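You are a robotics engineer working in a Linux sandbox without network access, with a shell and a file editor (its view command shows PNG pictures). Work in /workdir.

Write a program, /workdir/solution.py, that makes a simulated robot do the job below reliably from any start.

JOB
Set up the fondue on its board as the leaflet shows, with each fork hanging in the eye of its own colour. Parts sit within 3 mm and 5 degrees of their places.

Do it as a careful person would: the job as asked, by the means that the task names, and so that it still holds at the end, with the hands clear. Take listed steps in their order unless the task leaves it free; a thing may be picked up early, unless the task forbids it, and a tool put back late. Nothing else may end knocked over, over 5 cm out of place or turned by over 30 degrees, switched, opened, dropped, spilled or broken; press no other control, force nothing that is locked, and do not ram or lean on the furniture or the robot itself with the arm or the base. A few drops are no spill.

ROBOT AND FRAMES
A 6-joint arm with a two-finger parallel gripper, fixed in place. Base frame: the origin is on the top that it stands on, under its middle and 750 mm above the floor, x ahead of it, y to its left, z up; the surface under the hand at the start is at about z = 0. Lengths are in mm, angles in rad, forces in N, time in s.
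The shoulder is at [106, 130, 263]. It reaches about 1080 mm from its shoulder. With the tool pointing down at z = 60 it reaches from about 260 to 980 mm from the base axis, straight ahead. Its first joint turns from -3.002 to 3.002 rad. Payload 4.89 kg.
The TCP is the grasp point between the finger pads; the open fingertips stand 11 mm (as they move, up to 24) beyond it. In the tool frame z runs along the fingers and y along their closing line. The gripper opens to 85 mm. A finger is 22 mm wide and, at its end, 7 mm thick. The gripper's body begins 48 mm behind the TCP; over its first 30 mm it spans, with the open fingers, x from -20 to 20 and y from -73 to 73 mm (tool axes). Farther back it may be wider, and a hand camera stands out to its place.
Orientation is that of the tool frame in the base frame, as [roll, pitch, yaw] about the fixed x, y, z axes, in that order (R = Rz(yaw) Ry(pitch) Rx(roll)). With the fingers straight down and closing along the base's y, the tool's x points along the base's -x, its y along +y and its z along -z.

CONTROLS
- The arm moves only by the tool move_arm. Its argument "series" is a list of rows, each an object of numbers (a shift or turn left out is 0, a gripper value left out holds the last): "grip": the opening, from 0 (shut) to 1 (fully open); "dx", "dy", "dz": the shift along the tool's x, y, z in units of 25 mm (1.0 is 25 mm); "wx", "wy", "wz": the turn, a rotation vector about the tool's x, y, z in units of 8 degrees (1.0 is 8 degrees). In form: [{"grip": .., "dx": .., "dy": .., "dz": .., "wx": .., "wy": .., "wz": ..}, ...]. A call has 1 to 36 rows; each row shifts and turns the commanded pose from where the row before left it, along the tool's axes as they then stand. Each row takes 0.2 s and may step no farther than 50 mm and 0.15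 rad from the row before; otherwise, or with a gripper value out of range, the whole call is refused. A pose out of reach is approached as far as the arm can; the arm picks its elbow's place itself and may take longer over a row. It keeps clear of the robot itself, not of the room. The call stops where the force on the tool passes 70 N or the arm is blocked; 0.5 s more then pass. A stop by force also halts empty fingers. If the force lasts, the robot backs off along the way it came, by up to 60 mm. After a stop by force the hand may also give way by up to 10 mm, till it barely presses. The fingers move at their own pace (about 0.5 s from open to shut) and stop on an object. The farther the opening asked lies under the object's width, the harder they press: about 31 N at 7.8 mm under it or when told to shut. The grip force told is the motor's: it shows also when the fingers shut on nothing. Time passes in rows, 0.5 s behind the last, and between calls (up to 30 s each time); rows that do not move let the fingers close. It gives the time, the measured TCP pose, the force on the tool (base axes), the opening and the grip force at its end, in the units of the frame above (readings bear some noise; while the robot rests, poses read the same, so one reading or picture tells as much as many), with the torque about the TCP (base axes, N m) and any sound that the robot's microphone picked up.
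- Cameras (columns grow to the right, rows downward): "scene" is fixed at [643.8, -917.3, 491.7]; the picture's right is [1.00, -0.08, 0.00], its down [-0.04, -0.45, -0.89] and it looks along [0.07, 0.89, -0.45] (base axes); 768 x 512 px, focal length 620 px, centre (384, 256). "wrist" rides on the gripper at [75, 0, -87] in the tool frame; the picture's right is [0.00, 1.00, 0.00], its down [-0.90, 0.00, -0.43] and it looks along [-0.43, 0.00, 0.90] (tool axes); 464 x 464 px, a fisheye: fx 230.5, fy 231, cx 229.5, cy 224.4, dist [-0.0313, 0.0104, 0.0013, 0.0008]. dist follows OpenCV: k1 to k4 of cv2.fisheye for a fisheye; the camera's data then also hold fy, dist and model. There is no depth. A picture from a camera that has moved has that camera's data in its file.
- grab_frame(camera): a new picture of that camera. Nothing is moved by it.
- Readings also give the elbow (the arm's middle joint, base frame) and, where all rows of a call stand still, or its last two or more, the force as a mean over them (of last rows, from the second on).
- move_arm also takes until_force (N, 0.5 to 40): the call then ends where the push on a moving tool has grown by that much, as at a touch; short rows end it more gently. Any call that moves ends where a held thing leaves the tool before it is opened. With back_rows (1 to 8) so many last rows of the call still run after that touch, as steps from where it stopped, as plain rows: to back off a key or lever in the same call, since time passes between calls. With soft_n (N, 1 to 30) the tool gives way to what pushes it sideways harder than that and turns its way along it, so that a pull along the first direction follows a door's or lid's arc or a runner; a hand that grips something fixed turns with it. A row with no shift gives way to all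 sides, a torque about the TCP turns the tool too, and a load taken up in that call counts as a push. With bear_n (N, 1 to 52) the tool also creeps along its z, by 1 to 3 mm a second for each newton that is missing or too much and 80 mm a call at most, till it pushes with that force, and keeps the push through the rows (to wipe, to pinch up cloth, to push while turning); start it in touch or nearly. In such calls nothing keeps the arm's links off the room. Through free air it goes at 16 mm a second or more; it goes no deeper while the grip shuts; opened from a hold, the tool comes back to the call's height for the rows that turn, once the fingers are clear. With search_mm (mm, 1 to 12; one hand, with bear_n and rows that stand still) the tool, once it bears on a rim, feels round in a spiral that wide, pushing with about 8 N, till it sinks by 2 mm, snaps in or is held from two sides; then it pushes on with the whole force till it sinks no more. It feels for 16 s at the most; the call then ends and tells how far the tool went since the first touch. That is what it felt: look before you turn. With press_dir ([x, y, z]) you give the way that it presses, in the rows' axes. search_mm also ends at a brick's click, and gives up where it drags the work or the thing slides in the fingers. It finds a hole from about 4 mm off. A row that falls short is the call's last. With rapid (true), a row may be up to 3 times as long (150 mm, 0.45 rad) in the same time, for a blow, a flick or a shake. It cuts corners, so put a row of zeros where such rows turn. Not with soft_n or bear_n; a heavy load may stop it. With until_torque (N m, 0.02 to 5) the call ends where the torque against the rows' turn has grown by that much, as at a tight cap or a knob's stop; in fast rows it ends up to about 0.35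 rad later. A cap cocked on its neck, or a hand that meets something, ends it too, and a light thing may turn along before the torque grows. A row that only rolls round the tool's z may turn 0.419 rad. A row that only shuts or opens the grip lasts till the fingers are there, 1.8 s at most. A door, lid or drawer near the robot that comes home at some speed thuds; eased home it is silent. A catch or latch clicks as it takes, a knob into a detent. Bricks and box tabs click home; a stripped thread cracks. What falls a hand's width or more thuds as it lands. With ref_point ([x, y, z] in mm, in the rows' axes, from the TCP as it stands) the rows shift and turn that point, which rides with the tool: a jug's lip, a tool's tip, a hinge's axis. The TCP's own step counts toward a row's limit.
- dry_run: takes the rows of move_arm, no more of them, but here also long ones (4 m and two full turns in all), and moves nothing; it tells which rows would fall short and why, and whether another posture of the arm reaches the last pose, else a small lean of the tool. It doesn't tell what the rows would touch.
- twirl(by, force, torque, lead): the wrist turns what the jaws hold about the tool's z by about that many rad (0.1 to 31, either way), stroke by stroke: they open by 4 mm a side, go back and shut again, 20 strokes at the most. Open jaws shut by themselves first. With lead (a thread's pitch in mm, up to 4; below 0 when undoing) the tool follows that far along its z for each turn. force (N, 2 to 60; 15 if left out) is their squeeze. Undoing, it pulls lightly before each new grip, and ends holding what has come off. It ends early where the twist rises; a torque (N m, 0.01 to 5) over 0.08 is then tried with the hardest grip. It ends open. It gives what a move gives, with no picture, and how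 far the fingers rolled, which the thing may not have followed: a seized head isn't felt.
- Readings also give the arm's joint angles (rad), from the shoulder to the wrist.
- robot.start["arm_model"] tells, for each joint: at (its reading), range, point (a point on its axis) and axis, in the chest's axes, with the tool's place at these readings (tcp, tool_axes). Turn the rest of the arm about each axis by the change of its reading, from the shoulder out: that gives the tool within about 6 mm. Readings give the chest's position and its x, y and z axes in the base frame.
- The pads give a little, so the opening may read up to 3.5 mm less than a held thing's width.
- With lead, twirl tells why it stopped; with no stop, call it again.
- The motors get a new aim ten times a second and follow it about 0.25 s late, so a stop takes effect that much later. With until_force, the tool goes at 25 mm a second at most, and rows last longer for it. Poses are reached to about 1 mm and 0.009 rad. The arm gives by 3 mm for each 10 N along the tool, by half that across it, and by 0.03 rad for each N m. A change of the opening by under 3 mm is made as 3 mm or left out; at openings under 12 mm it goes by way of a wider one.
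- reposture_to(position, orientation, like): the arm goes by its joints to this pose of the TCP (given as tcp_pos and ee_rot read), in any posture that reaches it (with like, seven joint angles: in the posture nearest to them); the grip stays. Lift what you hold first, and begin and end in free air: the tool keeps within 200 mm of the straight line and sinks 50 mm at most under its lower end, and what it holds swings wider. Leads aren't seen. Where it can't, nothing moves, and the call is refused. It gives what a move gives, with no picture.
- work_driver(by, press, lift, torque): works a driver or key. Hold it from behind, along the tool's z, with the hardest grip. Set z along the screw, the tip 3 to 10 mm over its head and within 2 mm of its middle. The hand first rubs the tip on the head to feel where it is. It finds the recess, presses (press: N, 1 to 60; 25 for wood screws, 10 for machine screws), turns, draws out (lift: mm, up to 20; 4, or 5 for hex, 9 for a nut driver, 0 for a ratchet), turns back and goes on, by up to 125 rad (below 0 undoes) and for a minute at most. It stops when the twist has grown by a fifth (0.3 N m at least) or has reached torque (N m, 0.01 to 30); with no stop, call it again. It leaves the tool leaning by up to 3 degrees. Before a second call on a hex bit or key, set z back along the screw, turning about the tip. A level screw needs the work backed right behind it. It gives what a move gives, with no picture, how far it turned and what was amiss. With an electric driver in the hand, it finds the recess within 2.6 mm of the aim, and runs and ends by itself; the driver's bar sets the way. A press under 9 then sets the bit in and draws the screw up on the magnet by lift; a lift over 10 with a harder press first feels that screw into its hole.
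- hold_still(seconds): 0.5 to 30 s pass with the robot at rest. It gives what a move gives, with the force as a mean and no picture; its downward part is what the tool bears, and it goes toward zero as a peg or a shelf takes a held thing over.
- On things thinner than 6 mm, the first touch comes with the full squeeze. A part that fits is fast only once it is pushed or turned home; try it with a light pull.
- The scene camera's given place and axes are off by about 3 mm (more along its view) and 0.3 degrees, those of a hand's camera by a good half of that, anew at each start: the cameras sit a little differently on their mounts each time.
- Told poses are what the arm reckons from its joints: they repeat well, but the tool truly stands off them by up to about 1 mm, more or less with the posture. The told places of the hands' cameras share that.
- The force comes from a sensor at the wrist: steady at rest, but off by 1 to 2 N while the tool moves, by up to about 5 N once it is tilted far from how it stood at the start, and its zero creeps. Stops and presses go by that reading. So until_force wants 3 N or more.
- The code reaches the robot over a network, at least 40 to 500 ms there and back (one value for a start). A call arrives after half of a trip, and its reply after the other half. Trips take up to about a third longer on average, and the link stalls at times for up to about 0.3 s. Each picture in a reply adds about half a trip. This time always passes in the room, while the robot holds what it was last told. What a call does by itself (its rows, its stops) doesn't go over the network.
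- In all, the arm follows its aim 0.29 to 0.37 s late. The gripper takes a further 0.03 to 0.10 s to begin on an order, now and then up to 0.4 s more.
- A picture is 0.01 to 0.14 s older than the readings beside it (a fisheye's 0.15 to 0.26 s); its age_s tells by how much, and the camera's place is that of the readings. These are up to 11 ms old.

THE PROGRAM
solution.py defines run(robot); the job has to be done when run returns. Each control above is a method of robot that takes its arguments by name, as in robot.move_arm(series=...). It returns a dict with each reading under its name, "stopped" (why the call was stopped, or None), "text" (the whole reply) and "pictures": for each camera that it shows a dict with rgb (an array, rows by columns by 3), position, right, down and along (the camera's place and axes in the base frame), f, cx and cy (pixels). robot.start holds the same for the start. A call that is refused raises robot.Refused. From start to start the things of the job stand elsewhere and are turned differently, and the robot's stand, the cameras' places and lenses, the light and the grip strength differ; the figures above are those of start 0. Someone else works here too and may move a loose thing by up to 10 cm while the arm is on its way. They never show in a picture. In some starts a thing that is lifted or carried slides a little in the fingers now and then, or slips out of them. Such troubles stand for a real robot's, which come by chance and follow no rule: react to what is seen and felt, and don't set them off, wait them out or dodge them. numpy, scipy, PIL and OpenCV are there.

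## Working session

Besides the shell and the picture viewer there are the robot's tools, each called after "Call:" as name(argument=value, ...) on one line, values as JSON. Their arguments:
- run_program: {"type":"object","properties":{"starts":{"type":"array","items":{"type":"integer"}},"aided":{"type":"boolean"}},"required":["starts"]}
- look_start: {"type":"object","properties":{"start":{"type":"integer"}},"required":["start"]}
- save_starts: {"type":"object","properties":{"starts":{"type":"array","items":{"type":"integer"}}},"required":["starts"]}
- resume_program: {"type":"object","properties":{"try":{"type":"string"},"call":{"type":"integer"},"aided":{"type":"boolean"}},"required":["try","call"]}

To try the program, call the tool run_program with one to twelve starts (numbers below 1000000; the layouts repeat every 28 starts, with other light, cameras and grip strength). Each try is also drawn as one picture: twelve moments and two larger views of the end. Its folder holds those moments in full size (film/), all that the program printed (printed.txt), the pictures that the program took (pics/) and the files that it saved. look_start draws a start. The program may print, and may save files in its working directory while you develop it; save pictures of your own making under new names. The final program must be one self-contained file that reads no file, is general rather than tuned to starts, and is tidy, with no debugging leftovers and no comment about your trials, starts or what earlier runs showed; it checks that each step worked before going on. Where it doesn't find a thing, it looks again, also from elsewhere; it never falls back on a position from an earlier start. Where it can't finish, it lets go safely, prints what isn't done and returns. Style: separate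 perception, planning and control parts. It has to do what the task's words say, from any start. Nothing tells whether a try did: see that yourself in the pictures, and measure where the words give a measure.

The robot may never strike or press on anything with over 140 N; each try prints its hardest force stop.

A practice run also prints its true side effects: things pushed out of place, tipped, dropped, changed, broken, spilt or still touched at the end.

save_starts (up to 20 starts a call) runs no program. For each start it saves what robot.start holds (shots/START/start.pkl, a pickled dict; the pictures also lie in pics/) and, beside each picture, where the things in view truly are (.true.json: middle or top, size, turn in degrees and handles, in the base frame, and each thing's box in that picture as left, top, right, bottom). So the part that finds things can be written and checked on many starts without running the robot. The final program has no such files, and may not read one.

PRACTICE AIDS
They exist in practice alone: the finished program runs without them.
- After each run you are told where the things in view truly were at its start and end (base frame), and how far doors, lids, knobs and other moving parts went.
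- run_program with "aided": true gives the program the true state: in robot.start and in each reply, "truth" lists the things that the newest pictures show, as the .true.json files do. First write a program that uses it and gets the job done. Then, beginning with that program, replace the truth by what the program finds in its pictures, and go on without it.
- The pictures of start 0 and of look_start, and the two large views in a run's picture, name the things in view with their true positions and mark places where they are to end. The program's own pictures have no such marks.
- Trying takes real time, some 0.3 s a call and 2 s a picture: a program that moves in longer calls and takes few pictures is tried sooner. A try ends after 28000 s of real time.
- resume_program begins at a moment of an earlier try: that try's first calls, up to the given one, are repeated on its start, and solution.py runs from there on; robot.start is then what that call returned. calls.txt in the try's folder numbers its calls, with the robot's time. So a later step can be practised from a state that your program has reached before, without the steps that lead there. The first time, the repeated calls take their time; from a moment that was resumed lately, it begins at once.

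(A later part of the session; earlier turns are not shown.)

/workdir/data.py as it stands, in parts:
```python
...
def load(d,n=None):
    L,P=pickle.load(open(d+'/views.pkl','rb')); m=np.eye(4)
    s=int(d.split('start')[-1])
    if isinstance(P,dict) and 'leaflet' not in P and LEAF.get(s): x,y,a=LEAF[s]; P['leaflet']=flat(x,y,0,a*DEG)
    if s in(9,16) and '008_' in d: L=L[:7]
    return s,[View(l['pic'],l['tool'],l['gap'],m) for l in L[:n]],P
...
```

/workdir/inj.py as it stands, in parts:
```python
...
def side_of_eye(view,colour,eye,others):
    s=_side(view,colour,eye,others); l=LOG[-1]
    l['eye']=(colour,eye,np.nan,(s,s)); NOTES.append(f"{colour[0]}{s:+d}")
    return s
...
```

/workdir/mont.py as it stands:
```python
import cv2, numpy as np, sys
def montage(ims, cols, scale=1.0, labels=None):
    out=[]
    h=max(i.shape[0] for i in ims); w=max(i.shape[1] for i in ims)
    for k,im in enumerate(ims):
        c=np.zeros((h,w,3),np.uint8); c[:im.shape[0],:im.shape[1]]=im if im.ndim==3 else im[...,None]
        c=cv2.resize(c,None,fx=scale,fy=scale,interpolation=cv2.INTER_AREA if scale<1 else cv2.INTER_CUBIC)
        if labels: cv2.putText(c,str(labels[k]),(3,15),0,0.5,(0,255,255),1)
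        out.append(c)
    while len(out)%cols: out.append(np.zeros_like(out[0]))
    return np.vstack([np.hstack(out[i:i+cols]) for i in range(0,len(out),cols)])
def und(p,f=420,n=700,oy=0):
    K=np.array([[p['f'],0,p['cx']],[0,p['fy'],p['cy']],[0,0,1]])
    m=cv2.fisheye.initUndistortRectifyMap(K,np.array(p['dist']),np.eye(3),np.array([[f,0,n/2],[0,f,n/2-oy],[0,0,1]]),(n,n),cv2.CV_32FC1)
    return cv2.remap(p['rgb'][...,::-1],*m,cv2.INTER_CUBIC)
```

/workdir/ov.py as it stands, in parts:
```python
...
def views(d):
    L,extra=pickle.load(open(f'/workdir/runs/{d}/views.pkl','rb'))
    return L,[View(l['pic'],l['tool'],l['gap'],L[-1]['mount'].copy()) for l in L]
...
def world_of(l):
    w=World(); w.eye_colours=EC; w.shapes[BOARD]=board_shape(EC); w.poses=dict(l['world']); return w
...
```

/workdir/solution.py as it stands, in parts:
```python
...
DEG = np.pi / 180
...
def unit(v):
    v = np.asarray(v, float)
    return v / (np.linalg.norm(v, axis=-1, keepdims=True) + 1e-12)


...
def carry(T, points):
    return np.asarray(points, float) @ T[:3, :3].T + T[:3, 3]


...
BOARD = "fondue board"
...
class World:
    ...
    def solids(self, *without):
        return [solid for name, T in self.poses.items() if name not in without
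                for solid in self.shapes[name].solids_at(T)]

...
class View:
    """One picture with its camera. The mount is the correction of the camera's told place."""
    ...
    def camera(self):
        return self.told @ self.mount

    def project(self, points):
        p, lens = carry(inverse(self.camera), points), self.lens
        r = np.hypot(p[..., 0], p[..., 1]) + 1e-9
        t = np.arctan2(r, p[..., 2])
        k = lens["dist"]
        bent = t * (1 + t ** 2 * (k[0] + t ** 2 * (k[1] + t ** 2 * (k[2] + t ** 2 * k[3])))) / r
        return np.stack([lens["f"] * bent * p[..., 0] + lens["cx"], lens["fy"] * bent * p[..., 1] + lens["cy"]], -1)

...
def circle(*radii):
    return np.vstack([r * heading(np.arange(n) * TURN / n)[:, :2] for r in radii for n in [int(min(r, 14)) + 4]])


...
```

```bash
cd /workdir && cp final_v28.py solution.py && cat > f8.py <<'E'
from ov import *
import glob
out=[]
for f in sorted(glob.glob('runs/03[2-9]*/views.pkl')):
    d=f.split('/')[1]; L,_=pickle.load(open(f,'rb'))
    for i,l in enumerate(L):
        if 'eye' in l:
            c,eye,_,_=l['eye']; v=View(l['pic'],l['tool'],l['gap'],l['mount'])
            t=min([t for t in l['truth'] if t['name']=='fondue fork'],key=lambda t:np.linalg.norm(np.array(t['centre'])-eye-56*Z))
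            toward=unit((v.camera[:3,3]-eye)*(1,1,0)); m=np.array(t['centre'])
            g=carry(l['tool']@l['in_hand'],(0,0,20)); om=(m-eye)@toward; og=(g-eye)@toward
            off=om+np.sign(om-og)*np.tan(t['tilt']*DEG)*(m[2]-eye[2])
            out.append(dict(run=d,i=i,off=off,om=om,tilt=t['tilt'],h=m[2]-eye[2]+22,verdict=side_of_eye(v,c,eye,world_of(l).solids(c+' fork',BOARD)),**l))
pickle.dump(out,open('eyeviews.pkl','wb')); print(len(out))
def tile(o):
    v=View(o['pic'],o['tool'],o['gap'],o['mount']); c,eye,off,cov=o['eye']
    p=v.project(eye); x0,y0=(p-(28,38)).astype(int); S=4
    im=cv2.resize(np.ascontiguousarray(v.rgb[y0:y0+70,x0:x0+56,::-1]).astype(np.uint8),None,fx=S,fy=S,interpolation=cv2.INTER_CUBIC)
    q=(v.project(eye-Z)-(x0,y0)+0.5)*S; cv2.circle(im,tuple(q.astype(int)),2,(255,0,255),-1)
    return im
def sheet(sel,name): cv2.imwrite(name,montage([tile(o) for o in sel],8,1.0,[f"{o['run'][-4:]}:{o['i']} {o['off']:.0f} t{o['tilt']} h{o['h']:.0f} v{o['verdict']}" for o in sel]))
odd=[o for o in out if o['run'][:3]=='033' and (o['h']>81 or o['verdict']!=(0 if abs(o['off'])<9 else np.sign(o['off'])))]
far=[o for o in out if o['run'][:3]=='033' and o['verdict']==-1 and not any(o is k for k in odd)]
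print(len(odd),len(far)); sheet((odd+far)[:24],'v/a.png')
E
python3 f8.py; for a in "1015 5[3-5]" "2008 9[0-2]" "2014 7[89]"; do set -- $a; echo == $a; grep -E "^$2 " runs/033_start$1/sends.txt | cut -c1-210 | tail -9; done
```

```text
154
16 6
== 1015 5[3-5]
53 585.5 n3 p[722.3 145.2 280.6] off[-0.4 -0.3  1. ] 0.3 f[0.5 3.6 1.2] t[-0.31, 0.23, -0.44] gap 13.9 20.3 
53 586.8 n2 p[722.5 146.  279.3] off[-0.2  0.5 -0.3] 0.4 f[1.1 2.4 0.8] t[-0.22, 0.23, -0.29] gap 13.9 19.9 
53 588.1 n2 p[723.3 144.9 279.2] off[ 0.6 -0.6 -0.4] 0.3 f[0.8 2.6 1.2] t[-0.24, 0.25, -0.31] gap 13.9 19.7 
53 589.4 n2 p[722.6 145.9 279.9] off[-0.1  0.4  0.3] 0.4 f[0.6 2.9 1.7] t[-0.26, 0.3, -0.37] gap 13.9 19.5 
53 592.5 n12 p[722.9 145.8 246.5] off[0.2 0.3 6.9] 0.3 f[1.9 2.7 2.8] t[-0.22, 0.24, -0.31] gap 13.9 19.9 stopped in row 12: the force on the tool changed by as much as was asked; the commanded pose now lies on
54 596.7 n25 p[722.9 145.8 246.7] off[ 3.8  0.4 93.1] 0.3 f[1.2 2.3 2.7] t[-0.19, 0.21, -0.26] gap 13.9 19.6 stopped in row 3: the force on the tool changed by as much as was asked; the commanded pose now lies 
54 599.7 n3 p[722.6 145.8 247. ] off[-0.3  0.   0.3] 0.1 f[0.2 2.  2.9] t[-0.17, 0.36, -0.22] gap 22.9 0.2 
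54 602.0 n7 p[650.1 144.1 290.1] off[ 0.1 -0.6 -1.2] 0.1 f[1.7 3.1 1.4] t[-0.27, 0.31, -0.39] gap 22.9 0.1 
55 607.7 n14 p[725.  126.3 271.2] off[-0.6  0.7  0.3] 0.3 f[ 1.   0.5 -0.5] t[-0.06, 0.14, 0.0] gap 85.2 0.0 
== 2008 9[0-2]
90 1182.1 n8 p[712.1 -55.4 278.4] off[0.1 0.1 0.7] 0.2 f[0.4 3.3 0.4] t[-0.16, 0.06, -0.29] gap 14.0 33.7 
90 1183.6 n2 p[712.2 -55.3 277.2] off[ 0.2  0.2 -0.5] 0.2 f[0.4 3.3 0. ] t[-0.21, 0.05, -0.3] gap 14.0 33.8 
90 1185.0 n2 p[712.2 -55.4 278.2] off[0.2 0.1 0.5] 0.4 f[0.3 2.9 0.8] t[-0.1, 0.08, -0.26] gap 14.0 34.3 
90 1186.4 n2 p[711.7 -55.7 277.4] off[-0.3 -0.2 -0.3] 0.2 f[0.6 2.9 0.4] t[-0.15, 0.08, -0.31] gap 14.0 34.2 
90 1189.7 n12 p[711.9 -55.9 244. ] off[-0.1 -0.4  6.3] 0.3 f[0.  3.1 1.1] t[-0.17, -0.04, -0.22] gap 14.0 33.4 stopped in row 12: the force on the tool changed by as much as was asked; the commanded pose now li
91 1194.6 n25 p[711.8 -55.8 243.9] off[-0.2 -0.3 92.2] 0.2 f[0.1 3.2 1.2] t[-0.21, -0.06, -0.21] gap 14.0 33.5 stopped in row 3: the force on the tool changed by as much as was asked; the commanded pose now lie
91 1197.9 n3 p[711.9 -55.7 244. ] off[0.1 0.1 0.1] 0.5 f[-0.2  3.4  0.2] t[-0.21, 0.01, -0.26] gap 22.7 0.1 
91 1200.3 n7 p[672.5   7.1 284.4] off[-0.5 -1.  -0. ] 0.0 f[ 0.1  3.2 -0.4] t[-0.24, -0.01, -0.28] gap 22.7 0.0 
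92 1207.7 n20 p[707.5 -89.9 270.2] off[ 0.3  0.4 -0.3] 0.1 f[0.6 2.5 0. ] t[-0.36, 0.08, 0.03] gap 84.8 0.0 
== 2014 7[89]
78 969.9 n9 p[704.4 128.8 301.2] off[-0.5  0.2 -0. ] 0.4 f[ 0.1  1.2 -0.3] t[-0.03, 0.06, -0.12] gap 14.0 33.4 
78 972.8 n9 p[705.3 129.2 278.9] off[0.4 0.6 0. ] 0.1 f[-0.1  0.1  0.1] t[0.02, 0.11, 0.01] gap 14.0 34.1 
78 974.2 n2 p[704.8 127.5 278.6] off[-0.1 -1.1 -0.3] 0.4 f[ 0.   0.8 -0.4] t[-0.01, 0.07, -0.08] gap 14.0 33.6 
78 975.7 n2 p[705.2 129.1 279. ] off[0.3 0.5 0.1] 0.2 f[0.1 0.9 0. ] t[-0.02, 0.11, -0.09] gap 14.0 33.2 
78 977.1 n2 p[704.4 128.9 278.8] off[-0.5  0.3 -0.1] 0.2 f[ 0.6  1.  -0.4] t[-0.03, 0.09, -0.1] gap 14.0 33.8 
78 980.5 n12 p[705.3 129.  245.2] off[0.4 0.4 6.3] 0.2 f[0.7 1.1 1.7] t[-0.03, 0.16, -0.11] gap 14.0 33.8 stopped in row 12: the force on the tool changed by as much as was asked; the commanded pose now lies on
79 985.9 n25 p[705.1 128.9 245.2] off[ 0.2  0.3 92.3] 0.3 f[0.4 1.1 1.4] t[-0.04, 0.13, -0.12] gap 14.0 33.9 stopped in row 3: the force on the tool changed by as much as was asked; the commanded pose now lies 
79 989.5 n3 p[705.  128.9 245.2] off[0. 0. 0.] 0.1 f[-0.1  1.1  0.7] t[-0.03, 0.11, -0.13] gap 23.6 0.1 
79 992.0 n7 p[630.3 124.7 285.2] off[-0.  -0.3 -0.4] 0.1 f[ 0.1  1.4 -0.5] t[-0.04, 0.04, -0.14] gap 23.6 0.0 
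```

View /workdir/v/a.png

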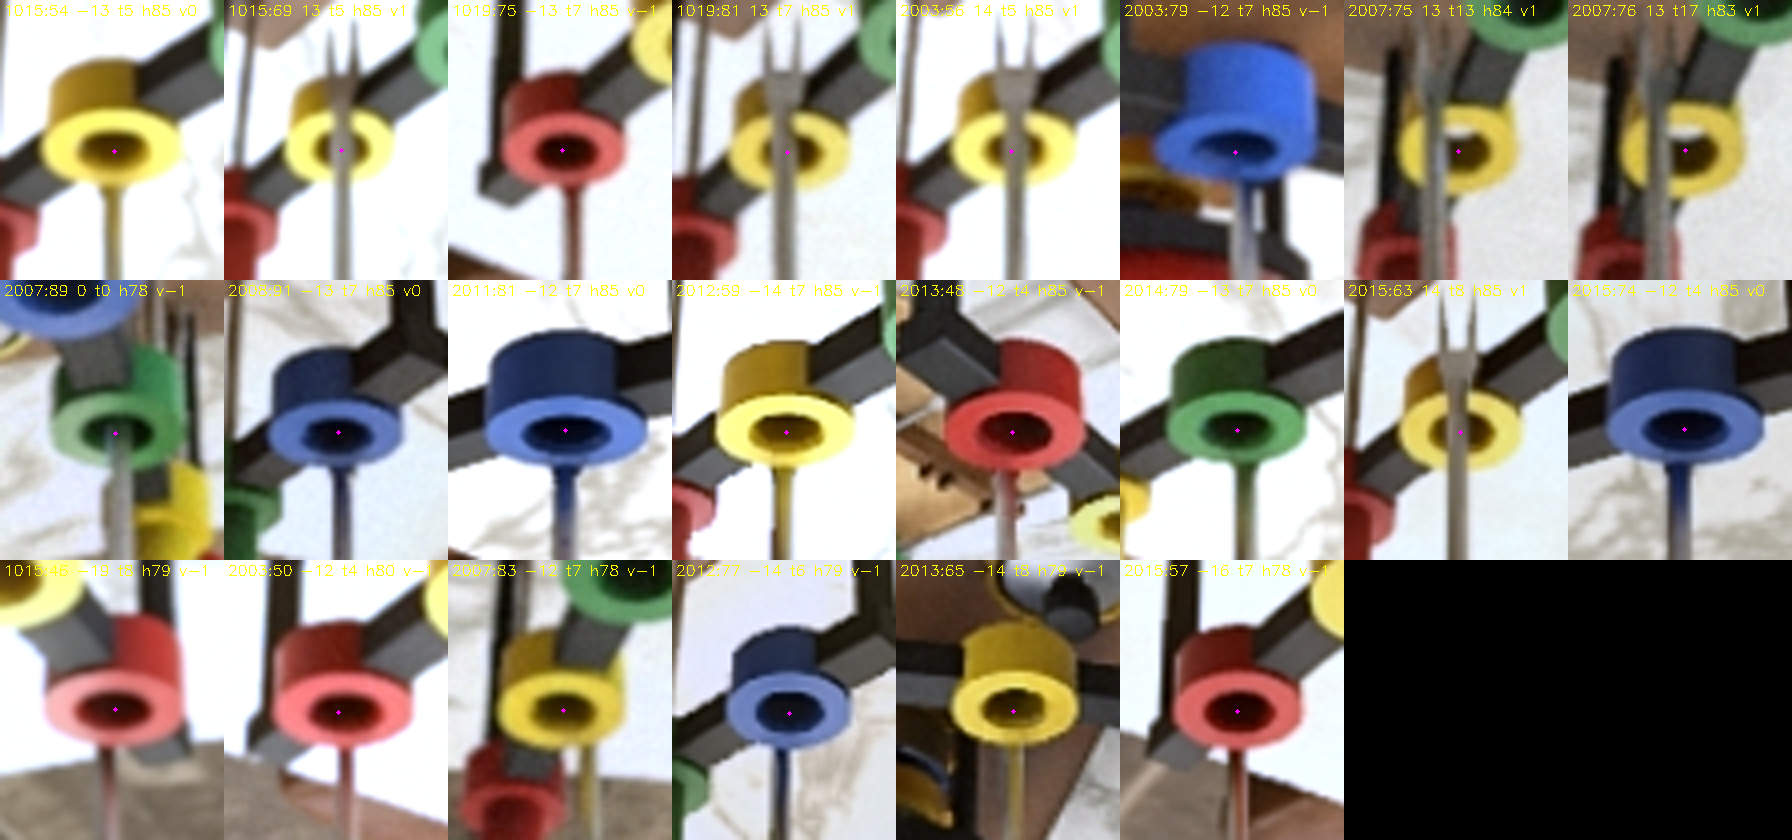

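```bash
cd /workdir && ls && wc -l src/* && cat mk.sh && cat inj.py && cat src/g_job.py
```

```text
aims.pkl
aims.py
base.py
cam0.py
chk.py
data.py
db.py
dev.py
diag.py
e1.py
e2.py
e3.py
e4.py
e5.py
e6.py
e7.py
e8.py
e9.py
ed.py
ev.sh
eyeviews.pkl
f1.py
f2.py
f3.py
f4.py
f5.py
f6.py
f7.py
f8.py
final.py
final_v26.py
final_v28.py
forkviews.pkl
harn.py
inj.py
kin0.py
layouts.py
leaf.pkl
lib.py
lint.py
m28.pkl
m3.py
meas.py
meas2.py
mk.sh
mont.py
moved.py
nr17_1.pkl
nr17_2.pkl
nr17_3.pkl
nr19_1.pkl
nr19_2.pkl
nr19_3.pkl
nr21_1.pkl
nr21_2.pkl
nr21_3.pkl
o1.txt
o2.txt
off.py
ov.py
pics
runs
s1.txt
s2.txt
scen.py
se.sh
shots
sim.py
solution.py
src
src_v18
src_v23
src_v25
src_v28
start0
sup.pkl
t1.py
t10.py
t11.py
t12.py
t13.py
t14.py
t15.py
t16.py
t17.py
t18.py
t19.py
t2.py
t20.py
t21.py
t22.py
t23.py
t24.py
t25.py
t26.py
t27.py
t28.py
t29.py
t3.py
t30.py
t31.py
t32.py
t33.py
t34.py
t35.py
t36.py
t37.py
t38.py
t39.py
t4.py
t40.py
t41.py
t42.py
t43.py
t44.py
t45.py
t46.py
t47.py
t48.py
t49.py
t5.py
t50.py
t51.py
t52.py
t6.py
t7.py
t8.py
t9.py
v
w1002.pkl
w1002b.pkl
w17_1.pkl
w19_2.pkl
w21_1.pkl
w21_4.pkl
   168 src/a_head.py
   197 src/b_set.py
   128 src/c0_world.py
   304 src/c1_fit.py
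   273 src/c2_find.py
   152 src/d_kin.py
   252 src/e2_grasp.py
    88 src/e_route.py
   229 src/f2_scout.py
   176 src/f_arm.py
   366 src/g_job.py
  2333 total
cd /workdir; cat src/*.py > final.py; cat final.py dev.py > lib.py

_side=side_of_eye
def side_of_eye(view,colour,eye,others):
    s=_side(view,colour,eye,others); l=LOG[-1]
    l['eye']=(colour,eye,np.nan,(s,s)); NOTES.append(f"{colour[0]}{s:+d}")
    return s
_hang=Job.hang
_rng=np.random.default_rng()
_errs=list(_rng.permutation([-7,6.5,-4,4,99]))
if _errs[0]==99: _errs=_errs[::-1]
def dev_hang(self,target):
    e=_errs.pop() if _errs else 0
    NOTES.append(f'[{e}]')
    if e==99: raise Trouble('forced')
    ld=self.pilot.load
    ld.in_hand=ld.in_hand@shift(z=20)@spin(X,e*DEG)@shift(z=-20)
    r=_hang(self,target); NOTES.append('s%.0f'%((self.arm.pose@ld.in_hand)[2,3]-target[2,3]))
    return r
Job.hang=dev_hang
def dev_home(self,target,short):
    r=_home(self,target,short)
    if not r: NOTES.append('rim')
    return r
Job.is_home=dev_home


# ======================================================================================
# The job
# ======================================================================================

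NEAR = 42.0  # how far before a grasp the last look is taken
PROBES = [(1, 0), (-1, 0), (0, 1), (0, -1), (2, 0)]  # steps round a seat that a part has missed
THREADED, BESIDE_EYE = 32.0, 14.5  # how far a fork is in when its eye is looked at, and how far off if it runs past
MAX_TROUBLES, MAX_MOVES = 7, 50


def centred(in_hand, hold):
    """The part's pose in the tool frame once the pads have squared it up between them."""
    return step(difference(ORIGIN, in_hand @ hold.entry) * (1, 0, 1, 0, 1, 0)) @ inverse(hold.tool)


class Job:
    def __init__(self, robot):
        self.world = World()
        self.pilot = Pilot(robot, self.world)
        self.arm, self.kin, self.scout = self.pilot.arm, self.pilot.kin, Scout(self.pilot)
        self.leaflet_home = None  # set while the leaflet stands aside
        self.bumps = 0  # in a row; each makes the next try take another hold
        self.shaken = False  # whether something may have hit what is on the board

    # ---- taking

    def approach(self, transfers):
        first = 3 * self.bumps % len(transfers)
        for transfer in (transfers[first:] + transfers[:first])[:15]:
            hold = transfer.hold
            grasp = transfer.source @ hold.entry
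            if self.pilot.go(grasp @ shift(z=-BACK_OFF), hold.width + hold.play, [grasp, moved(grasp, LIFT * Z)]):
                return transfer
        raise Bump("no way to reach it")

    def aim(self, name, views):
        """Measures the part, with one more view from where the hand now is."""
        views.append(self.scout.look())
        fit = self.scout.measure(name, views)
        newest = self.scout.fit(name, views[-1:], fit.pose, reaches=())
        if fit.merit < LIKELY or newest.support < 0.5 * fit.support:
            self.world.doubts.add(name)
            raise Trouble("it is not where it was")
        self.world.poses[name] = fit.pose
        self.world.doubts.discard(name)
        if self.world.doubts:
            raise Trouble("something near it has moved")

    def take(self, transfers):
        arm, world = self.arm, self.world
        transfer = self.approach(transfers)
        name, hold, views = transfer.name, transfer.hold, []
        world.poses[name] = transfer.source
        self.aim(name, views)
        check(arm.line(world.poses[name] @ hold.entry @ shift(z=-NEAR), 8, until_force=9))
        self.aim(name, views)
        world.doubts.add(name)
        if name in world.seated:
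            world.seated.remove(name)
        grasp = world.poses[name] @ hold.entry
        check(arm.line(grasp, 5, until_force=9) or arm.settle(grasp, within=0.6))
        arm.grip(0)
        if abs(arm.gap - hold.width + 0.5) > 3:
            raise Bump("the fingers missed it")
        self.pilot.load = Load(name, hold, centred(inverse(arm.pose) @ world.poses[name], hold), -arm.pose[2, :3])
        check(arm.line(moved(arm.pose, LIFT * Z), 8))
        self.check_load()
        return transfer

    # ---- putting

    def holds_load(self):
        return self.arm.gap > self.pilot.load.hold.width / 2

    def check_load(self):
        self.arm.rest()
        if not self.holds_load():
            raise Trouble("it slipped out of the fingers")

    def tool_over(self, target, height):
        return moved(target, height * Z) @ inverse(self.pilot.load.in_hand)

    def carry_over(self, spot):
        """Brings the load over its seat or over a spot on the table, and gives the pose that it is to take there."""
        load = self.pilot.load
        hover = PARTS[load.name].hover if spot is None else LIFT
        for target in plan_targets(self.kin, self.world, load.name, load.hold, spot, self.arm.joints)[:6]:
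            if self.pilot.go(self.tool_over(target, hover), then=[self.tool_over(target, 0)]):
                return target
        return None

    def lower(self, target, entry, end=-8.0):
        """Lowers the load till it touches or is at the end height, lining it up shortly before it enters.

        Tells how far short of the target it stays."""
        arm, load = self.arm, self.pilot.load
        before = self.tool_over(target, entry + 8)
        foot = carry(load.in_hand, (0, 0, -FORK_BLADE if load.name in FORKS else 0))
        if not (arm.line(before, 3, until_force=5) or arm.settle(before, foot)):
            arm.line(self.tool_over(target, end), 1.5 if entry < 30 else 4, until_force=5)
        self.check_load()
        return (arm.pose @ load.in_hand)[2, 3] - target[2, 3]

    def is_home(self, target, short):
        """A part that stays short of its seat is caught on the rim, unless it has slid down in the fingers."""
        name, entry = self.pilot.load.name, PARTS[self.pilot.load.name].entry
        if name in FORKS:
            return short < entry - THREADED / 2
        if short < entry - 3:
            return True
        view, others = self.scout.look(), self.world.solids(name)
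        home, caught = (likeness([view], SHAPES[name], moved(target, height * Z), others) for height in (0, entry))
        return home > caught

    def probes(self, target):
        """Poses at and round a seat; those that make up for a slide in the fingers come first.

        A fork sinks at its handle's end, which takes its tines the other way."""
        arm, load = self.arm, self.pilot.load
        pace, way = -4.5 if load.name in FORKS else 2.7, unit(np.cross(Z, arm.pose[:3, 1]))
        way *= -1 if way @ arm.pose[:3, :3] @ load.first_down > 0 else 1
        turned = [target @ spin(Z, turn * DEG) for turn in (4.5, -4.5) if load.name == "iron stand"]
        shifted = [moved(target, pace * (along * way + across * np.cross(Z, way))) for along, across in PROBES]
        return [target, *turned, *shifted]

    def feel_for_seat(self, target, end=-8.0):
        """Lowers the load into its seat, and gives the pose at which it went in."""
        arm, load = self.arm, self.pilot.load
        entry = PARTS[load.name].entry
        for aim in self.probes(target):
            height = (arm.pose @ load.in_hand)[2, 3] - target[2, 3]
            check(arm.line(self.tool_over(aim, height), 5))
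            short = self.lower(aim, entry, end)
            if self.is_home(aim, short):
                return aim
            check(arm.line(self.tool_over(aim, max(short, entry) + 12), 5))
        raise Trouble("it does not go into its seat")

    def thread(self, target):
        """Brings a fork's tines through its eye, as a view confirms, and gives the pose at which they went in."""
        arm, name, aim, was_before = self.arm, self.pilot.load.name, target, False
        for _ in range(3):
            aim = self.feel_for_seat(aim, FORK_BLADE - THREADED)
            view = arm.look()
            side = side_of_eye(view, name.split()[0], target[:3, 3], self.world.solids(name, BOARD))
            if side == 0 or (side < 0 and was_before):  # one step can't take it across the whole eye
                return aim
            was_before = side > 0
            check(arm.line(self.tool_over(aim, FORK_BLADE + 12), 5))
            aim = moved(aim, side * BESIDE_EYE * unit((target - view.camera)[:3, 3] * (1, 1, 0)))
        raise Trouble("it does not go into its eye")

    def hang(self, target):
        """A fork that has swung in the fingers is off at its tines, and much less so at its handle."""
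        off = (self.thread(target) - target)[:3, 3]
        self.arm.line(self.tool_over(moved(target, off / 5), -8), 4, until_force=5)
        self.check_load()

    def let_go(self):
        arm, load = self.arm, self.pilot.load
        self.world.poses[load.name] = arm.pose @ load.in_hand
        arm.grip(load.hold.width + 0.6 * load.hold.play)
        self.pilot.load = None
        check(arm.line(arm.pose @ shift(z=-BACK_OFF), 15))

    def seat(self):
        world, name = self.world, self.pilot.load.name
        target = self.carry_over(None)
        if target is None:
            raise Bump("no way to carry it")
        on_board, view = inverse(world.poses[BOARD]) @ target, self.scout.look()
        if not self.scout.board_is_there(view) or BOARD in world.doubts:
            world.doubts.add(BOARD)
            raise Trouble("the board is not where it was")
        if name in KEYED:
            self.scout.measure_load(view)
        target = world.poses[BOARD] @ on_board
        if name in FORKS:
            self.hang(target)
        else:
            self.feel_for_seat(target)
        self.let_go()
        world.poses[name] = target
        view = self.scout.look()  # from above, the stand's ring hides its legs
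        if not self.scout.is_seated(name, [] if name == "iron stand" else [view]):
            raise Trouble("it does not sit right")
        world.seated.append(name)
        world.doubts.discard(name)

    def set_down(self, spots):
        name = self.pilot.load.name
        for spot in spots:
            target = self.carry_over(spot)
            if target is not None:
                self.lower(target, 0)
                self.let_go()
                self.world.poses[name] = target
                if name not in KEYED and not is_askew(name, target):
                    self.aim(name, [])
                return
        raise Trouble("no free spot to set it down")

    def move_leaflet(self, target):
        """Takes the leaflet by its top edge and stands it at a pose near by."""
        arm, world = self.arm, self.world
        if not self.scout.search("leaflet"):
            raise Trouble("the leaflet is not where it was")
        for grip in LEAFLET_GRIPS:
            start, end = world.poses["leaflet"] @ grip, target @ grip
            if self.pilot.go(start @ shift(z=-BACK_OFF), 50, [start, end, end @ shift(z=-BACK_OFF)]):
                break
        else:
            raise Trouble("no way to reach the leaflet")
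        world.doubts.add("leaflet")
        check(arm.line(start, 6, until_force=6))
        arm.grip(0)
        if arm.gap < 0.5:
            raise Trouble("the fingers missed the leaflet")
        check(arm.line(moved(start, 6 * Z), 2) or arm.line(moved(end, 6 * Z), 6) or arm.line(end, 2))
        arm.grip(50)
        world.poses["leaflet"] = target
        check(arm.line(arm.pose @ shift(z=-BACK_OFF), 15))
        self.scout.search("leaflet")

    # ---- troubles

    def free_hand(self):
        """Opens the fingers and draws them back from what is close to them."""
        arm = self.arm
        if arm.reading["finger_force"] > 5:
            arm.grip(min(arm.gap + 15, Arm.FULL_GAP))
        if Clearance(self.kin, self.world.solids())(arm.joints, arm.gap)[0] < 10:
            arm.line(arm.pose @ shift(z=-NEAR), 5, until_force=12)

    def recover(self):
        """Gets the hand free and empty after a trouble."""
        arm, pilot, world = self.arm, self.pilot, self.world
        arm.rest()
        load = pilot.load
        if load and self.holds_load():
            if BOARD in world.doubts:
                pilot.rise_to(world.whereabouts(BOARD).high + 60)
            rise = 4 if load.name in FORKS else 0  # the fingertips may reach below a fork
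            self.set_down([moved(spot, rise * Z) for spot in free_spots(world, load.name, 30)])
            world.doubts.add(load.name)
            return
        if load:
            world.poses[load.name], pilot.load = arm.pose @ load.in_hand, None
            self.shaken |= world.is_over_board(arm.pose[:3, 3], 100)
        self.free_hand()

    def clear_doubts(self):
        """Finds again what may have moved. A part that doesn't show up is looked for once more in its turn."""
        world = self.world
        for name in FINDING_ORDER:
            if name in world.doubts:
                if name in world.poses:
                    self.pilot.rise_to(world.whereabouts(name).high + 50)
                if name == BOARD:
                    self.scout.calibrate()
                elif not self.scout.search(name) and name in PARTS:
                    world.poses.pop(name, None)
                world.doubts.discard(name)

    def persist(self, action):
        """Tries an action till it gets through."""
        self.bumps = 0
        for attempt in range(MAX_TROUBLES):
            try:
                if attempt:
                    self.recover()
                return action()
            except Trouble as trouble:
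                reason = trouble
                if isinstance(trouble, Bump):
                    self.bumps += 1
                    self.shaken = True
        raise Lost(reason)

    def give_up(self):
        """Stands the load on whatever is under it, and clears the hand."""
        arm = self.arm
        arm.rest()
        if self.pilot.load and self.holds_load():
            arm.line(moved(arm.pose, -arm.pose[2, 3] * Z), 3, until_force=5)
        self.pilot.load = None
        self.free_hand()
        self.pilot.rise_to(arm.pose[2, 3] + 100)

    # ---- the whole

    def remaining(self):
        return [name for name in PARTS if name not in self.world.seated]

    def plan(self, name):
        """The transfers to try next for this part. What stands over its seat has to go first."""
        kin, world = self.kin, self.world
        later = list(PARTS)[list(PARTS).index(name) + 1:] if name in STACK else []
        over = [other for other in later if other in world.poses
                and np.linalg.norm((world.poses[other] - world.seat(name))[:2, 3]) < 70]
        if over:
            return plan_parking(kin, world, max(over, key=lambda other: world.poses[other][2, 3]))
        if name not in world.poses and not self.scout.search(name):
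            raise Lost(f"the {name} is nowhere to be seen")
        cost, transfers = plan_move(kin, world, name)
        home = world.poses["leaflet"] if self.leaflet_home is None else self.leaflet_home
        aside = plan_leaflet_shift(kin, world, name, home, cost)
        if aside is None:
            return transfers
        self.leaflet_home = home
        self.move_leaflet(aside)
        self.clear_doubts()
        return plan_move(kin, world, name)[1]

    def advance(self):
        """One move toward seating the next part."""
        self.clear_doubts()
        if self.shaken:
            self.scout.inspect()
            self.shaken = False
            self.clear_doubts()
        name = self.remaining()[0]
        transfers = self.plan(name)
        if not transfers:
            self.world.doubts.add(name)
            raise Trouble(f"there is no hold on the {name}")
        transfer = self.take(transfers)
        if transfer.spot is None:
            self.seat()
        else:
            self.set_down([transfer.spot])

    def return_leaflet(self):
        self.clear_doubts()
        self.move_leaflet(self.leaflet_home)
        self.leaflet_home = None

    def final_look(self):
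        self.clear_doubts()
        self.scout.inspect()

    def assemble(self):
        self.persist(self.scout.survey)
        for _ in range(MAX_MOVES):
            count = len(self.world.seated)
            self.persist(self.advance)
            if self.leaflet_home is not None and len(self.world.seated) > count:
                self.persist(self.return_leaflet)
            if not self.remaining():
                self.persist(self.final_look)
            if not self.remaining():
                return
        raise Lost("the parts don't stay in their places")


def run(robot):
    job = Job(robot)
    try:
        job.assemble()
    except Exception as reason:
        job.give_up()
        print(f"Stopped: {reason}. Not done: {', '.join(job.remaining()) or 'the last check'}.")
    else:
        print("The fondue is set up.")
```

```bash
cd /workdir && cat src/a_head.py src/b_set.py
```

```text
"""Sets up the fondue set on its board, in the order of the leaflet.

Parts of this file: geometry helpers, the set's measures, perception, planning, control, the job.
Lengths are in mm and angles in rad. A pose is a 4 x 4 matrix in the base frame.
"""
from copy import copy
from dataclasses import dataclass, field, replace
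from itertools import product

import cv2
import numpy as np
from scipy.optimize import linear_sum_assignment
from scipy.sparse.csgraph import dijkstra
from scipy.spatial import ConvexHull
from scipy.spatial.transform import Rotation

# ======================================================================================
# Geometry helpers
# ======================================================================================

X, Y, Z = np.eye(3)
DEG = np.pi / 180
TURN = 2 * np.pi


def unit(v):
    v = np.asarray(v, float)
    return v / (np.linalg.norm(v, axis=-1, keepdims=True) + 1e-12)


def pose(position=(0, 0, 0), rotation=np.eye(3)):
    T = np.eye(4)
    T[:3, :3], T[:3, 3] = rotation, position
    return T


def shift(x=0.0, y=0.0, z=0.0):
    return pose((x, y, z))


def spin(axis, angle):
    return pose(rotation=Rotation.from_rotvec(np.asarray(axis, float) * angle).as_matrix())


def step(delta):
    """The pose made of a shift (first three) and a rotation vector (last three)."""
    return pose(delta[:3], Rotation.from_rotvec(delta[3:]).as_matrix())


def difference(A, B):
    """The shift and rotation vector that lead from A to B, in A's axes."""
    D = inverse(A) @ B
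    return np.r_[D[:3, 3], Rotation.from_matrix(D[:3, :3]).as_rotvec()]


def inverse(T):
    return pose(-T[:3, :3].T @ T[:3, 3], T[:3, :3].T)


def carry(T, points):
    return np.asarray(points, float) @ T[:3, :3].T + T[:3, 3]


def moved(T, by):
    return pose(T[:3, 3] + by, T[:3, :3])


def flat(x, y, z=0.0, yaw=0.0):
    return shift(x, y, z) @ spin(Z, yaw)


def yaw_of(T):
    return np.arctan2(T[1, 0], T[0, 0])


def lean_of(T):
    return np.arccos(np.clip(T[2, 2], -1, 1))


def swing(a, b):
    """The least rotation that turns direction a into b."""
    axis = np.cross(a, b)
    return spin(unit(axis) if np.linalg.norm(axis) > 1e-9 else X, np.arctan2(np.linalg.norm(axis), a @ b))


def wrap(angle, period=TURN):
    return (angle + period / 2) % period - period / 2


def heading(angle):
    return np.stack([np.cos(angle), np.sin(angle), np.zeros_like(angle)], -1)


def hand_down(yaw=0.0, lean=0.0):
    """Fingers down, with the camera looking toward yaw; a positive lean points them away from yaw."""
    return spin(Z, yaw) @ spin(Y, lean + np.pi)


def fingertip(gap):
    """How far the fingertips stand beyond the TCP; the fingers swing on parallel links."""
    return np.sqrt(57.5 ** 2 - (gap / 2 - 5.5) ** 2) - 33.2


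@dataclass
class Box:
    frame: np.ndarray
    low: tuple
    high: tuple

    def placed(self, T):
        return Box(T @ self.frame, self.low, self.high)

    def distance(self, points):
        p = carry(inverse(self.frame), points)
        d = np.maximum(self.low - p, p - self.high)
        return np.linalg.norm(np.maximum(d, 0), axis=-1) + np.minimum(d.max(-1), 0)

    def hides(self, points, eye):
        back = inverse(self.frame)
        p = carry(back, points)
        d = carry(back, eye) - p + 1e-9
        a, b = (self.low - p) / d, (self.high - p) / d
        return np.maximum(np.minimum(a, b).max(-1), 0) < np.minimum(np.maximum(a, b).min(-1), 1)


@dataclass
class Tube:
    """A cylinder round its frame's z axis, hollow if it has a bore."""
    frame: np.ndarray
    radius: float
    low: float
    high: float
    bore: float = -1e3

    def placed(self, T):
        return Tube(T @ self.frame, self.radius, self.low, self.high, self.bore)

    def distance(self, points):
        p = carry(inverse(self.frame), points)
        r = np.hypot(p[..., 0], p[..., 1])
        a = np.maximum(r - self.radius, self.bore - r)
        b = np.maximum(self.low - p[..., 2], p[..., 2] - self.high)
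        return np.hypot(np.maximum(a, 0), np.maximum(b, 0)) + np.minimum(np.maximum(a, b), 0)

    def bottom(self):
        rise = self.frame[2, 2]
        return self.frame[2, 3] + min(self.low * rise, self.high * rise) - self.radius * np.sin(lean_of(self.frame))

    def hides(self, points, eye, skin=0.8):
        back = inverse(self.frame)
        p = carry(back, points)
        d = carry(back, eye) - p + 1e-9
        a, b = (self.low + skin - p[:, 2]) / d[:, 2], (self.high - skin - p[:, 2]) / d[:, 2]
        t0, t1 = np.maximum(np.minimum(a, b), 0), np.minimum(np.maximum(a, b), 1)
        nearest = np.clip(-np.sum(p[:, :2] * d[:, :2], 1) / np.sum(d[:, :2] ** 2, 1), t0, t1)
        r0, r1, rn = (np.linalg.norm(p[:, :2] + t[:, None] * d[:, :2], axis=1) for t in (t0, t1, nearest))
        return (t0 < t1) & (rn < self.radius - skin) & (np.maximum(r0, r1) > self.bore + skin)


def nearest(solids, points):
    """The distance of each point from the nearest of the solids."""
    distance = np.full(points.shape[:-1], np.inf)
    for solid in solids:
        distance = np.minimum(distance, solid.distance(points))
    return distance


ORIGIN = np.eye(4)


# ======================================================================================
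# The fondue set: measures, outlines and looks
# ======================================================================================

# Weights of red, green and blue that make a surface stand out from what lies round it.
BRIGHT, DARK = np.array([0.3, 0.4, 0.3]), np.array([-0.3, -0.4, -0.3])
BRASS, WOOD = np.array([0.4, 0.6, -0.3]), np.array([-0.1, -0.3, -0.6])
CUES = {"red": np.array([0.8, -0.4, -0.4]), "yellow": np.array([0.4, 0.4, -0.8]),
        "green": np.array([-0.6, 1.0, -0.4]), "blue": np.array([-0.7, -0.1, 0.8])}
COLOURS = tuple(CUES)

EDGE = np.dtype([("at", float, 3), ("along", float, 3), ("cap", float, 3), ("wall", float, 3), ("cue", float, 3),
                 ("girth", float), ("either", bool), ("contour", bool), ("crease", bool), ("aspect", int)])
END_ON, SIDE_ON = 1, -1  # aspects: from where a thing has to be seen for an edge to count


def edges(count, **values):
    out = np.zeros(count, EDGE)
    for name, value in values.items():
        out[name] = value
    return out


def rim(radius, z, cue, centre=(0, 0), bore=False, under=False, count=None, **kind):
    """A round edge between a flat face and a wall. The cue is high on the face's side, or on either side.

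    A contour counts only where it is seen against the background, a crease only where both faces are seen."""
    count = count or int(np.clip(2.2 * radius, 18, 90))
    out = heading(np.arange(count) * TURN / count)
    return edges(count, at=out * radius + (*centre, z), along=np.cross(Z, out), cap=-Z if under else Z,
                 wall=-out if bore else out, cue=cue, **kind)


def label(radius, low, high, cue):
    """The edges and flanks of a band that runs round a tin."""
    rims = np.concatenate([rim(radius, low, cue, under=True, count=30), rim(radius, high, cue, count=30)])
    rims["cap"], rims["wall"] = rims["wall"].copy(), rims["cap"].copy()
    band = np.concatenate([rims, rod((0, 0, low + 3), (0, 0, high - 3), (radius, radius), cue, 10)])
    band["aspect"] = SIDE_ON
    return band


def border(a, b, cue, count=24):
    """A straight contour edge of a top face that lies to the left of the way from a to b."""
    along = unit(np.subtract(b, a))
    return edges(count, at=np.linspace(a, b, count + 2)[1:-1], along=along, cap=Z, wall=np.cross(along, Z),
                 cue=cue, contour=True)


def rod(a, b, radii, cue, count=12, either=False):
    """Both flanks of a round rod."""
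    return np.concatenate([edges(count, at=np.linspace(a, b, count), along=unit(np.subtract(b, a)), cue=cue,
                                 girth=side * np.linspace(*radii, count), either=either) for side in (-1, 1)])


def ring_of_balls(radius, z, size):
    count = max(1, int(np.ceil(TURN * radius / (1.3 * size))))
    return [(*(radius * heading(a)[:2]), z, size) for a in np.arange(count) * TURN / count]


def corner_balls(xs, ys):
    return np.array([(x, y, 0, 0) for x in xs for y in ys], float)


@dataclass
class Shape:
    """A rigid thing in its own frame, which has z up when the thing is in its place."""
    outline: np.ndarray
    solids: list
    balls: np.ndarray  # (x, y, z, radius); they cover a part, and mark the foot of any other thing
    symmetry: int = 0  # 0 for a round thing, else how many turned poses look the same

    def solids_at(self, T):
        return [solid.placed(T) for solid in self.solids]

    def bottom(self, T):
        return min(solid.bottom() for solid in self.solids_at(T))


BOARD_TOP, TALLEST = 18.0, 270.0
BURNER, SNUFFER_SEAT = np.array([-60.0, 0.0]), np.array([52.0, -50.0])
LEGS = 58 * heading(np.array([90, 210, 330]) * DEG)[:, :2]
EYES = np.array([(118.0, y, 135.0) for y in (-57, -19, 19, 57)])
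HANDLE_TURN = -90 * DEG
LEAFLET_FACE = shift(0, -23.8, 131.2) @ spin(X, 60.25 * DEG)
FORK_HANDLE, FORK_RADIUS, FORK_BLADE, FORK_REST_HEIGHT = 66.0, 7.0, 110.0, 20.0


def brass_ring(centre, outer, inner, z):
    return [rim(outer, z, BRASS, centre), rim(inner, z, BRASS, centre, bore=True)]


def eye_outline(index, colour):
    centre, z = EYES[index, :2], EYES[index, 2] - 1
    return np.concatenate([rim(11.6, z, CUES[colour], centre, contour=True),
                           rim(6.4, z, BRIGHT, centre, bore=True, either=True)])


def printed(*corners):
    """The edge of a picture on the leaflet; the picture lies to the left of the way through these corners."""
    points, normal = carry(LEAFLET_FACE, np.pad(corners, ((0, 0), (0, 1)))), LEAFLET_FACE[:3, 2]
    return np.concatenate([edges(12, at=np.linspace(a, b, 14)[1:-1], along=unit(b - a), cap=normal, cue=DARK,
                                 wall=np.cross(unit(b - a), normal)) for a, b in zip(points, points[1:])])


def board_shape(eye_colours=()):
    corners = [(-150, -90, 14.5), (150, -90, 14.5), (150, 90, 14.5), (-150, 90, 14.5)]
    outline = [border(corners[i - 1], corners[i], WOOD) for i in range(4)]
    outline += brass_ring(BURNER, 34.1, 31.0, 24) + brass_ring(SNUFFER_SEAT, 26.1, 23.0, 24)
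    for leg in LEGS:
        outline += brass_ring(BURNER + leg, 9.7, 6.8, 26)
    outline += [eye_outline(i, colour) for i, colour in enumerate(eye_colours)]
    solids = [Box(ORIGIN, (-149, -89, 0), (149, 89, 13.5))]
    solids += [Tube(shift(*BURNER), 34, 14, 23.5, 31), Tube(shift(*SNUFFER_SEAT), 26, 14, 23.5, 23)]
    solids += [Tube(shift(*(BURNER + leg)), 9.6, 14, 25.5, 6.8) for leg in LEGS]
    solids += [Tube(shift(118, y), 5, 14, 135) for y in (-82, 82)]
    solids += [Tube(shift(*eye[:2]), 11.5, 121, 134, 6.4) for eye in EYES]
    solids += [Box(ORIGIN, (113, y - 8, 123), (123, y + 8, 132)) for y in (-76, -38, 0, 38, 76)]
    return Shape(np.concatenate(outline), solids, corner_balls((-150, 150), (-90, 90)), 1)


def fork_shape(colour):
    """The origin is the handle's shoulder, which comes to rest on the eye; the tines spread along x."""
    cue = CUES[colour]
    outline = [rod((0, 0, 3), (0, 0, 61), (7, 7), cue, 18), rim(7, 0, cue, under=True),
               rim(5, FORK_HANDLE, cue, contour=True),
               rod((0, 0, -3), (0, 0, -11), (4.7, 4.7), BRIGHT, 5, either=True),
               rod((0, 0, -21), (0, 0, -82), (1.9, 1.9), BRIGHT, 18, either=True),
               rod((0, 0, -91), (0, 0, -103), (3.7, 3.7), BRIGHT, 6, either=True)]
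    balls = [(0, 0, z, 8) for z in range(5, 66, 14)] + [(0, 0, -z, 4) for z in range(10, 111, 12)]
    return Shape(np.concatenate(outline), [Tube(ORIGIN, 7, 0, FORK_HANDLE), Tube(ORIGIN, 0.8, -FORK_BLADE, 0)],
                 np.array(balls, float), 1)


SHAPES = {
    "burner cup": Shape(
        np.concatenate([rim(29, 24, BRIGHT, either=True), rim(25.7, 24, BRIGHT, bore=True),
                        rim(25.7, 2.7, BRIGHT)]),
        [Tube(ORIGIN, 29, 0, 24, 25.7)], np.array(ring_of_balls(17, 12, 14))),
    "fuel tin": Shape(
        np.concatenate([rim(20, 40, CUES["blue"]), label(23.4, 4, 34.5, CUES["blue"]),
                        rim(23.5, 40, BRIGHT, either=True, aspect=END_ON),
                        rim(22.3, 0, DARK, under=True, contour=True, aspect=END_ON)]),
        [Tube(ORIGIN, 22.3, 0, 40), Tube(ORIGIN, 23.5, 34, 40)],
        np.array(ring_of_balls(11, 12, 14) + ring_of_balls(11, 28, 14))),
    "flame ring": Shape(
        np.concatenate([rim(27.3, 15.7, CUES["yellow"], contour=True), rim(10.5, 16, BRASS, bore=True),
                        rim(27.3, 15.7, BRIGHT, crease=True), rim(28.3, 0, WOOD, under=True, contour=True)]),
        [Tube(ORIGIN, 27.5, 0, 15.7, 10.8)], np.array(ring_of_balls(19, 8, 10))),
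    "snuffer": Shape(
        np.concatenate([rim(8.7, 30, DARK, count=38, contour=True),
                        rim(8.7, 18, DARK, under=True, count=38, contour=True),
                        rod((0, 0, 19), (0, 0, 28), (8.8, 8.8), DARK, 5), rim(20.3, 8, BRIGHT, either=True),
                        rim(20.3, 0, BRIGHT, under=True, contour=True, either=True)]),
        [Tube(ORIGIN, 20.3, 0, 8), Tube(ORIGIN, 8.7, 17, 30)], np.array(ring_of_balls(13, 7, 9) + [(0, 0, 22, 11)])),
    "iron stand": Shape(
        np.concatenate([rim(64, 85.5, DARK, contour=True), rim(46, 85.5, DARK, bore=True, contour=True),
                        rim(64, 74.5, DARK, under=True, contour=True),
                        rim(46, 74.5, DARK, bore=True, under=True, contour=True)]
                       + [rod((*leg, 6), (*leg, 70), (4, 4), DARK) for leg in LEGS]),
        [Tube(ORIGIN, 64, 74.5, 85.5, 46)] + [Tube(shift(*leg), 4, 0, 75) for leg in LEGS],
        np.array(ring_of_balls(55, 80, 11) + [(*leg, z, 6) for leg in LEGS for z in range(5, 75, 12)]), 3),
    "fondue pot": Shape(
        np.concatenate([rim(70, 71.5, CUES["red"], contour=True), rim(65, 71.5, CUES["red"], bore=True),
                        rod((78, 0, 56), (124, 0, 60), (8.6, 11.3), CUES["red"], 16)]),
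        [Tube(ORIGIN, 70, 20, 71.5, 65), Tube(ORIGIN, 62, 0, 20),
         Tube(shift(z=58) @ spin(Y, 90 * DEG), 10.5, 70, 131)],
        np.array(ring_of_balls(52, 55, 19) + ring_of_balls(45, 22, 22) + [(x, 0, 58, 13) for x in (82, 100, 119)]), 1),
    "pot lid": Shape(
        np.concatenate([rim(70.8, 9.5, CUES["red"]), rim(12.5, 38, -CUES["red"] + DARK, contour=True),
                        rim(12.5, 27, -CUES["red"] + DARK, under=True, contour=True)]),
        [Tube(ORIGIN, 70.8, 0, 9.5), Tube(ORIGIN, 12.5, 27, 38), Tube(ORIGIN, 6, 10, 27)],
        np.array(ring_of_balls(63, 8, 9) + ring_of_balls(35, 12, 12) + [(0, 0, 28, 14)])),
    **{f"{colour} fork": fork_shape(colour) for colour in COLOURS},
    "fork rest": Shape(edges(0), [Box(ORIGIN, (-63, -72, 0), (107, 72, 5))]
                       + [Box(shift(x), (-5, -72, 0), (5, 72, 24)) for x in (-42, 55)],
                       corner_balls((-63, 107), (-72, 72))),
    "leaflet": Shape(
        np.concatenate([printed((54, -122.5), (147.3, -122.5), (147.3, -66.7), (54, -66.7), (54, -122.5)),
                        printed((-166.6, 95.3), (-199.5, 70.6), (-132.9, 45.5), (-104.3, 67.3)),
                        printed((-130.5, -95.2), (-151.3, -109.1), (-82.1, -134.8), (-52.8, -113.4)),
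                        printed((-100, 37.2), (98.3, 37.6)), printed((102.2, 68.5), (169, 43.5), (196.5, 64.9))]),
        [Box(LEAFLET_FACE, (-211, -151, -5), (211, 152, 0)), Box(ORIGIN, (-210, -90, 0), (210, 97, 3)),
         Box(ORIGIN, (-115, 14, 0), (115, 97, 180))],
        corner_balls((-210, 210), (-96, 96)), 1),
}
BOARD = "fondue board"
FORKS = [f"{colour} fork" for colour in COLOURS]
STACK = ["burner cup", "fuel tin", "flame ring", "iron stand", "fondue pot", "pot lid"]
KEYED = ["iron stand", "fondue pot"]  # parts whose turn matters; held by the wall, they may turn in the fingers


def lying(x, y, z, direction):
    """The pose of a fork that lies with its shoulder here and its tines toward direction."""
    return flat(x, y, z, direction - 90 * DEG) @ spin(X, 90 * DEG)
```

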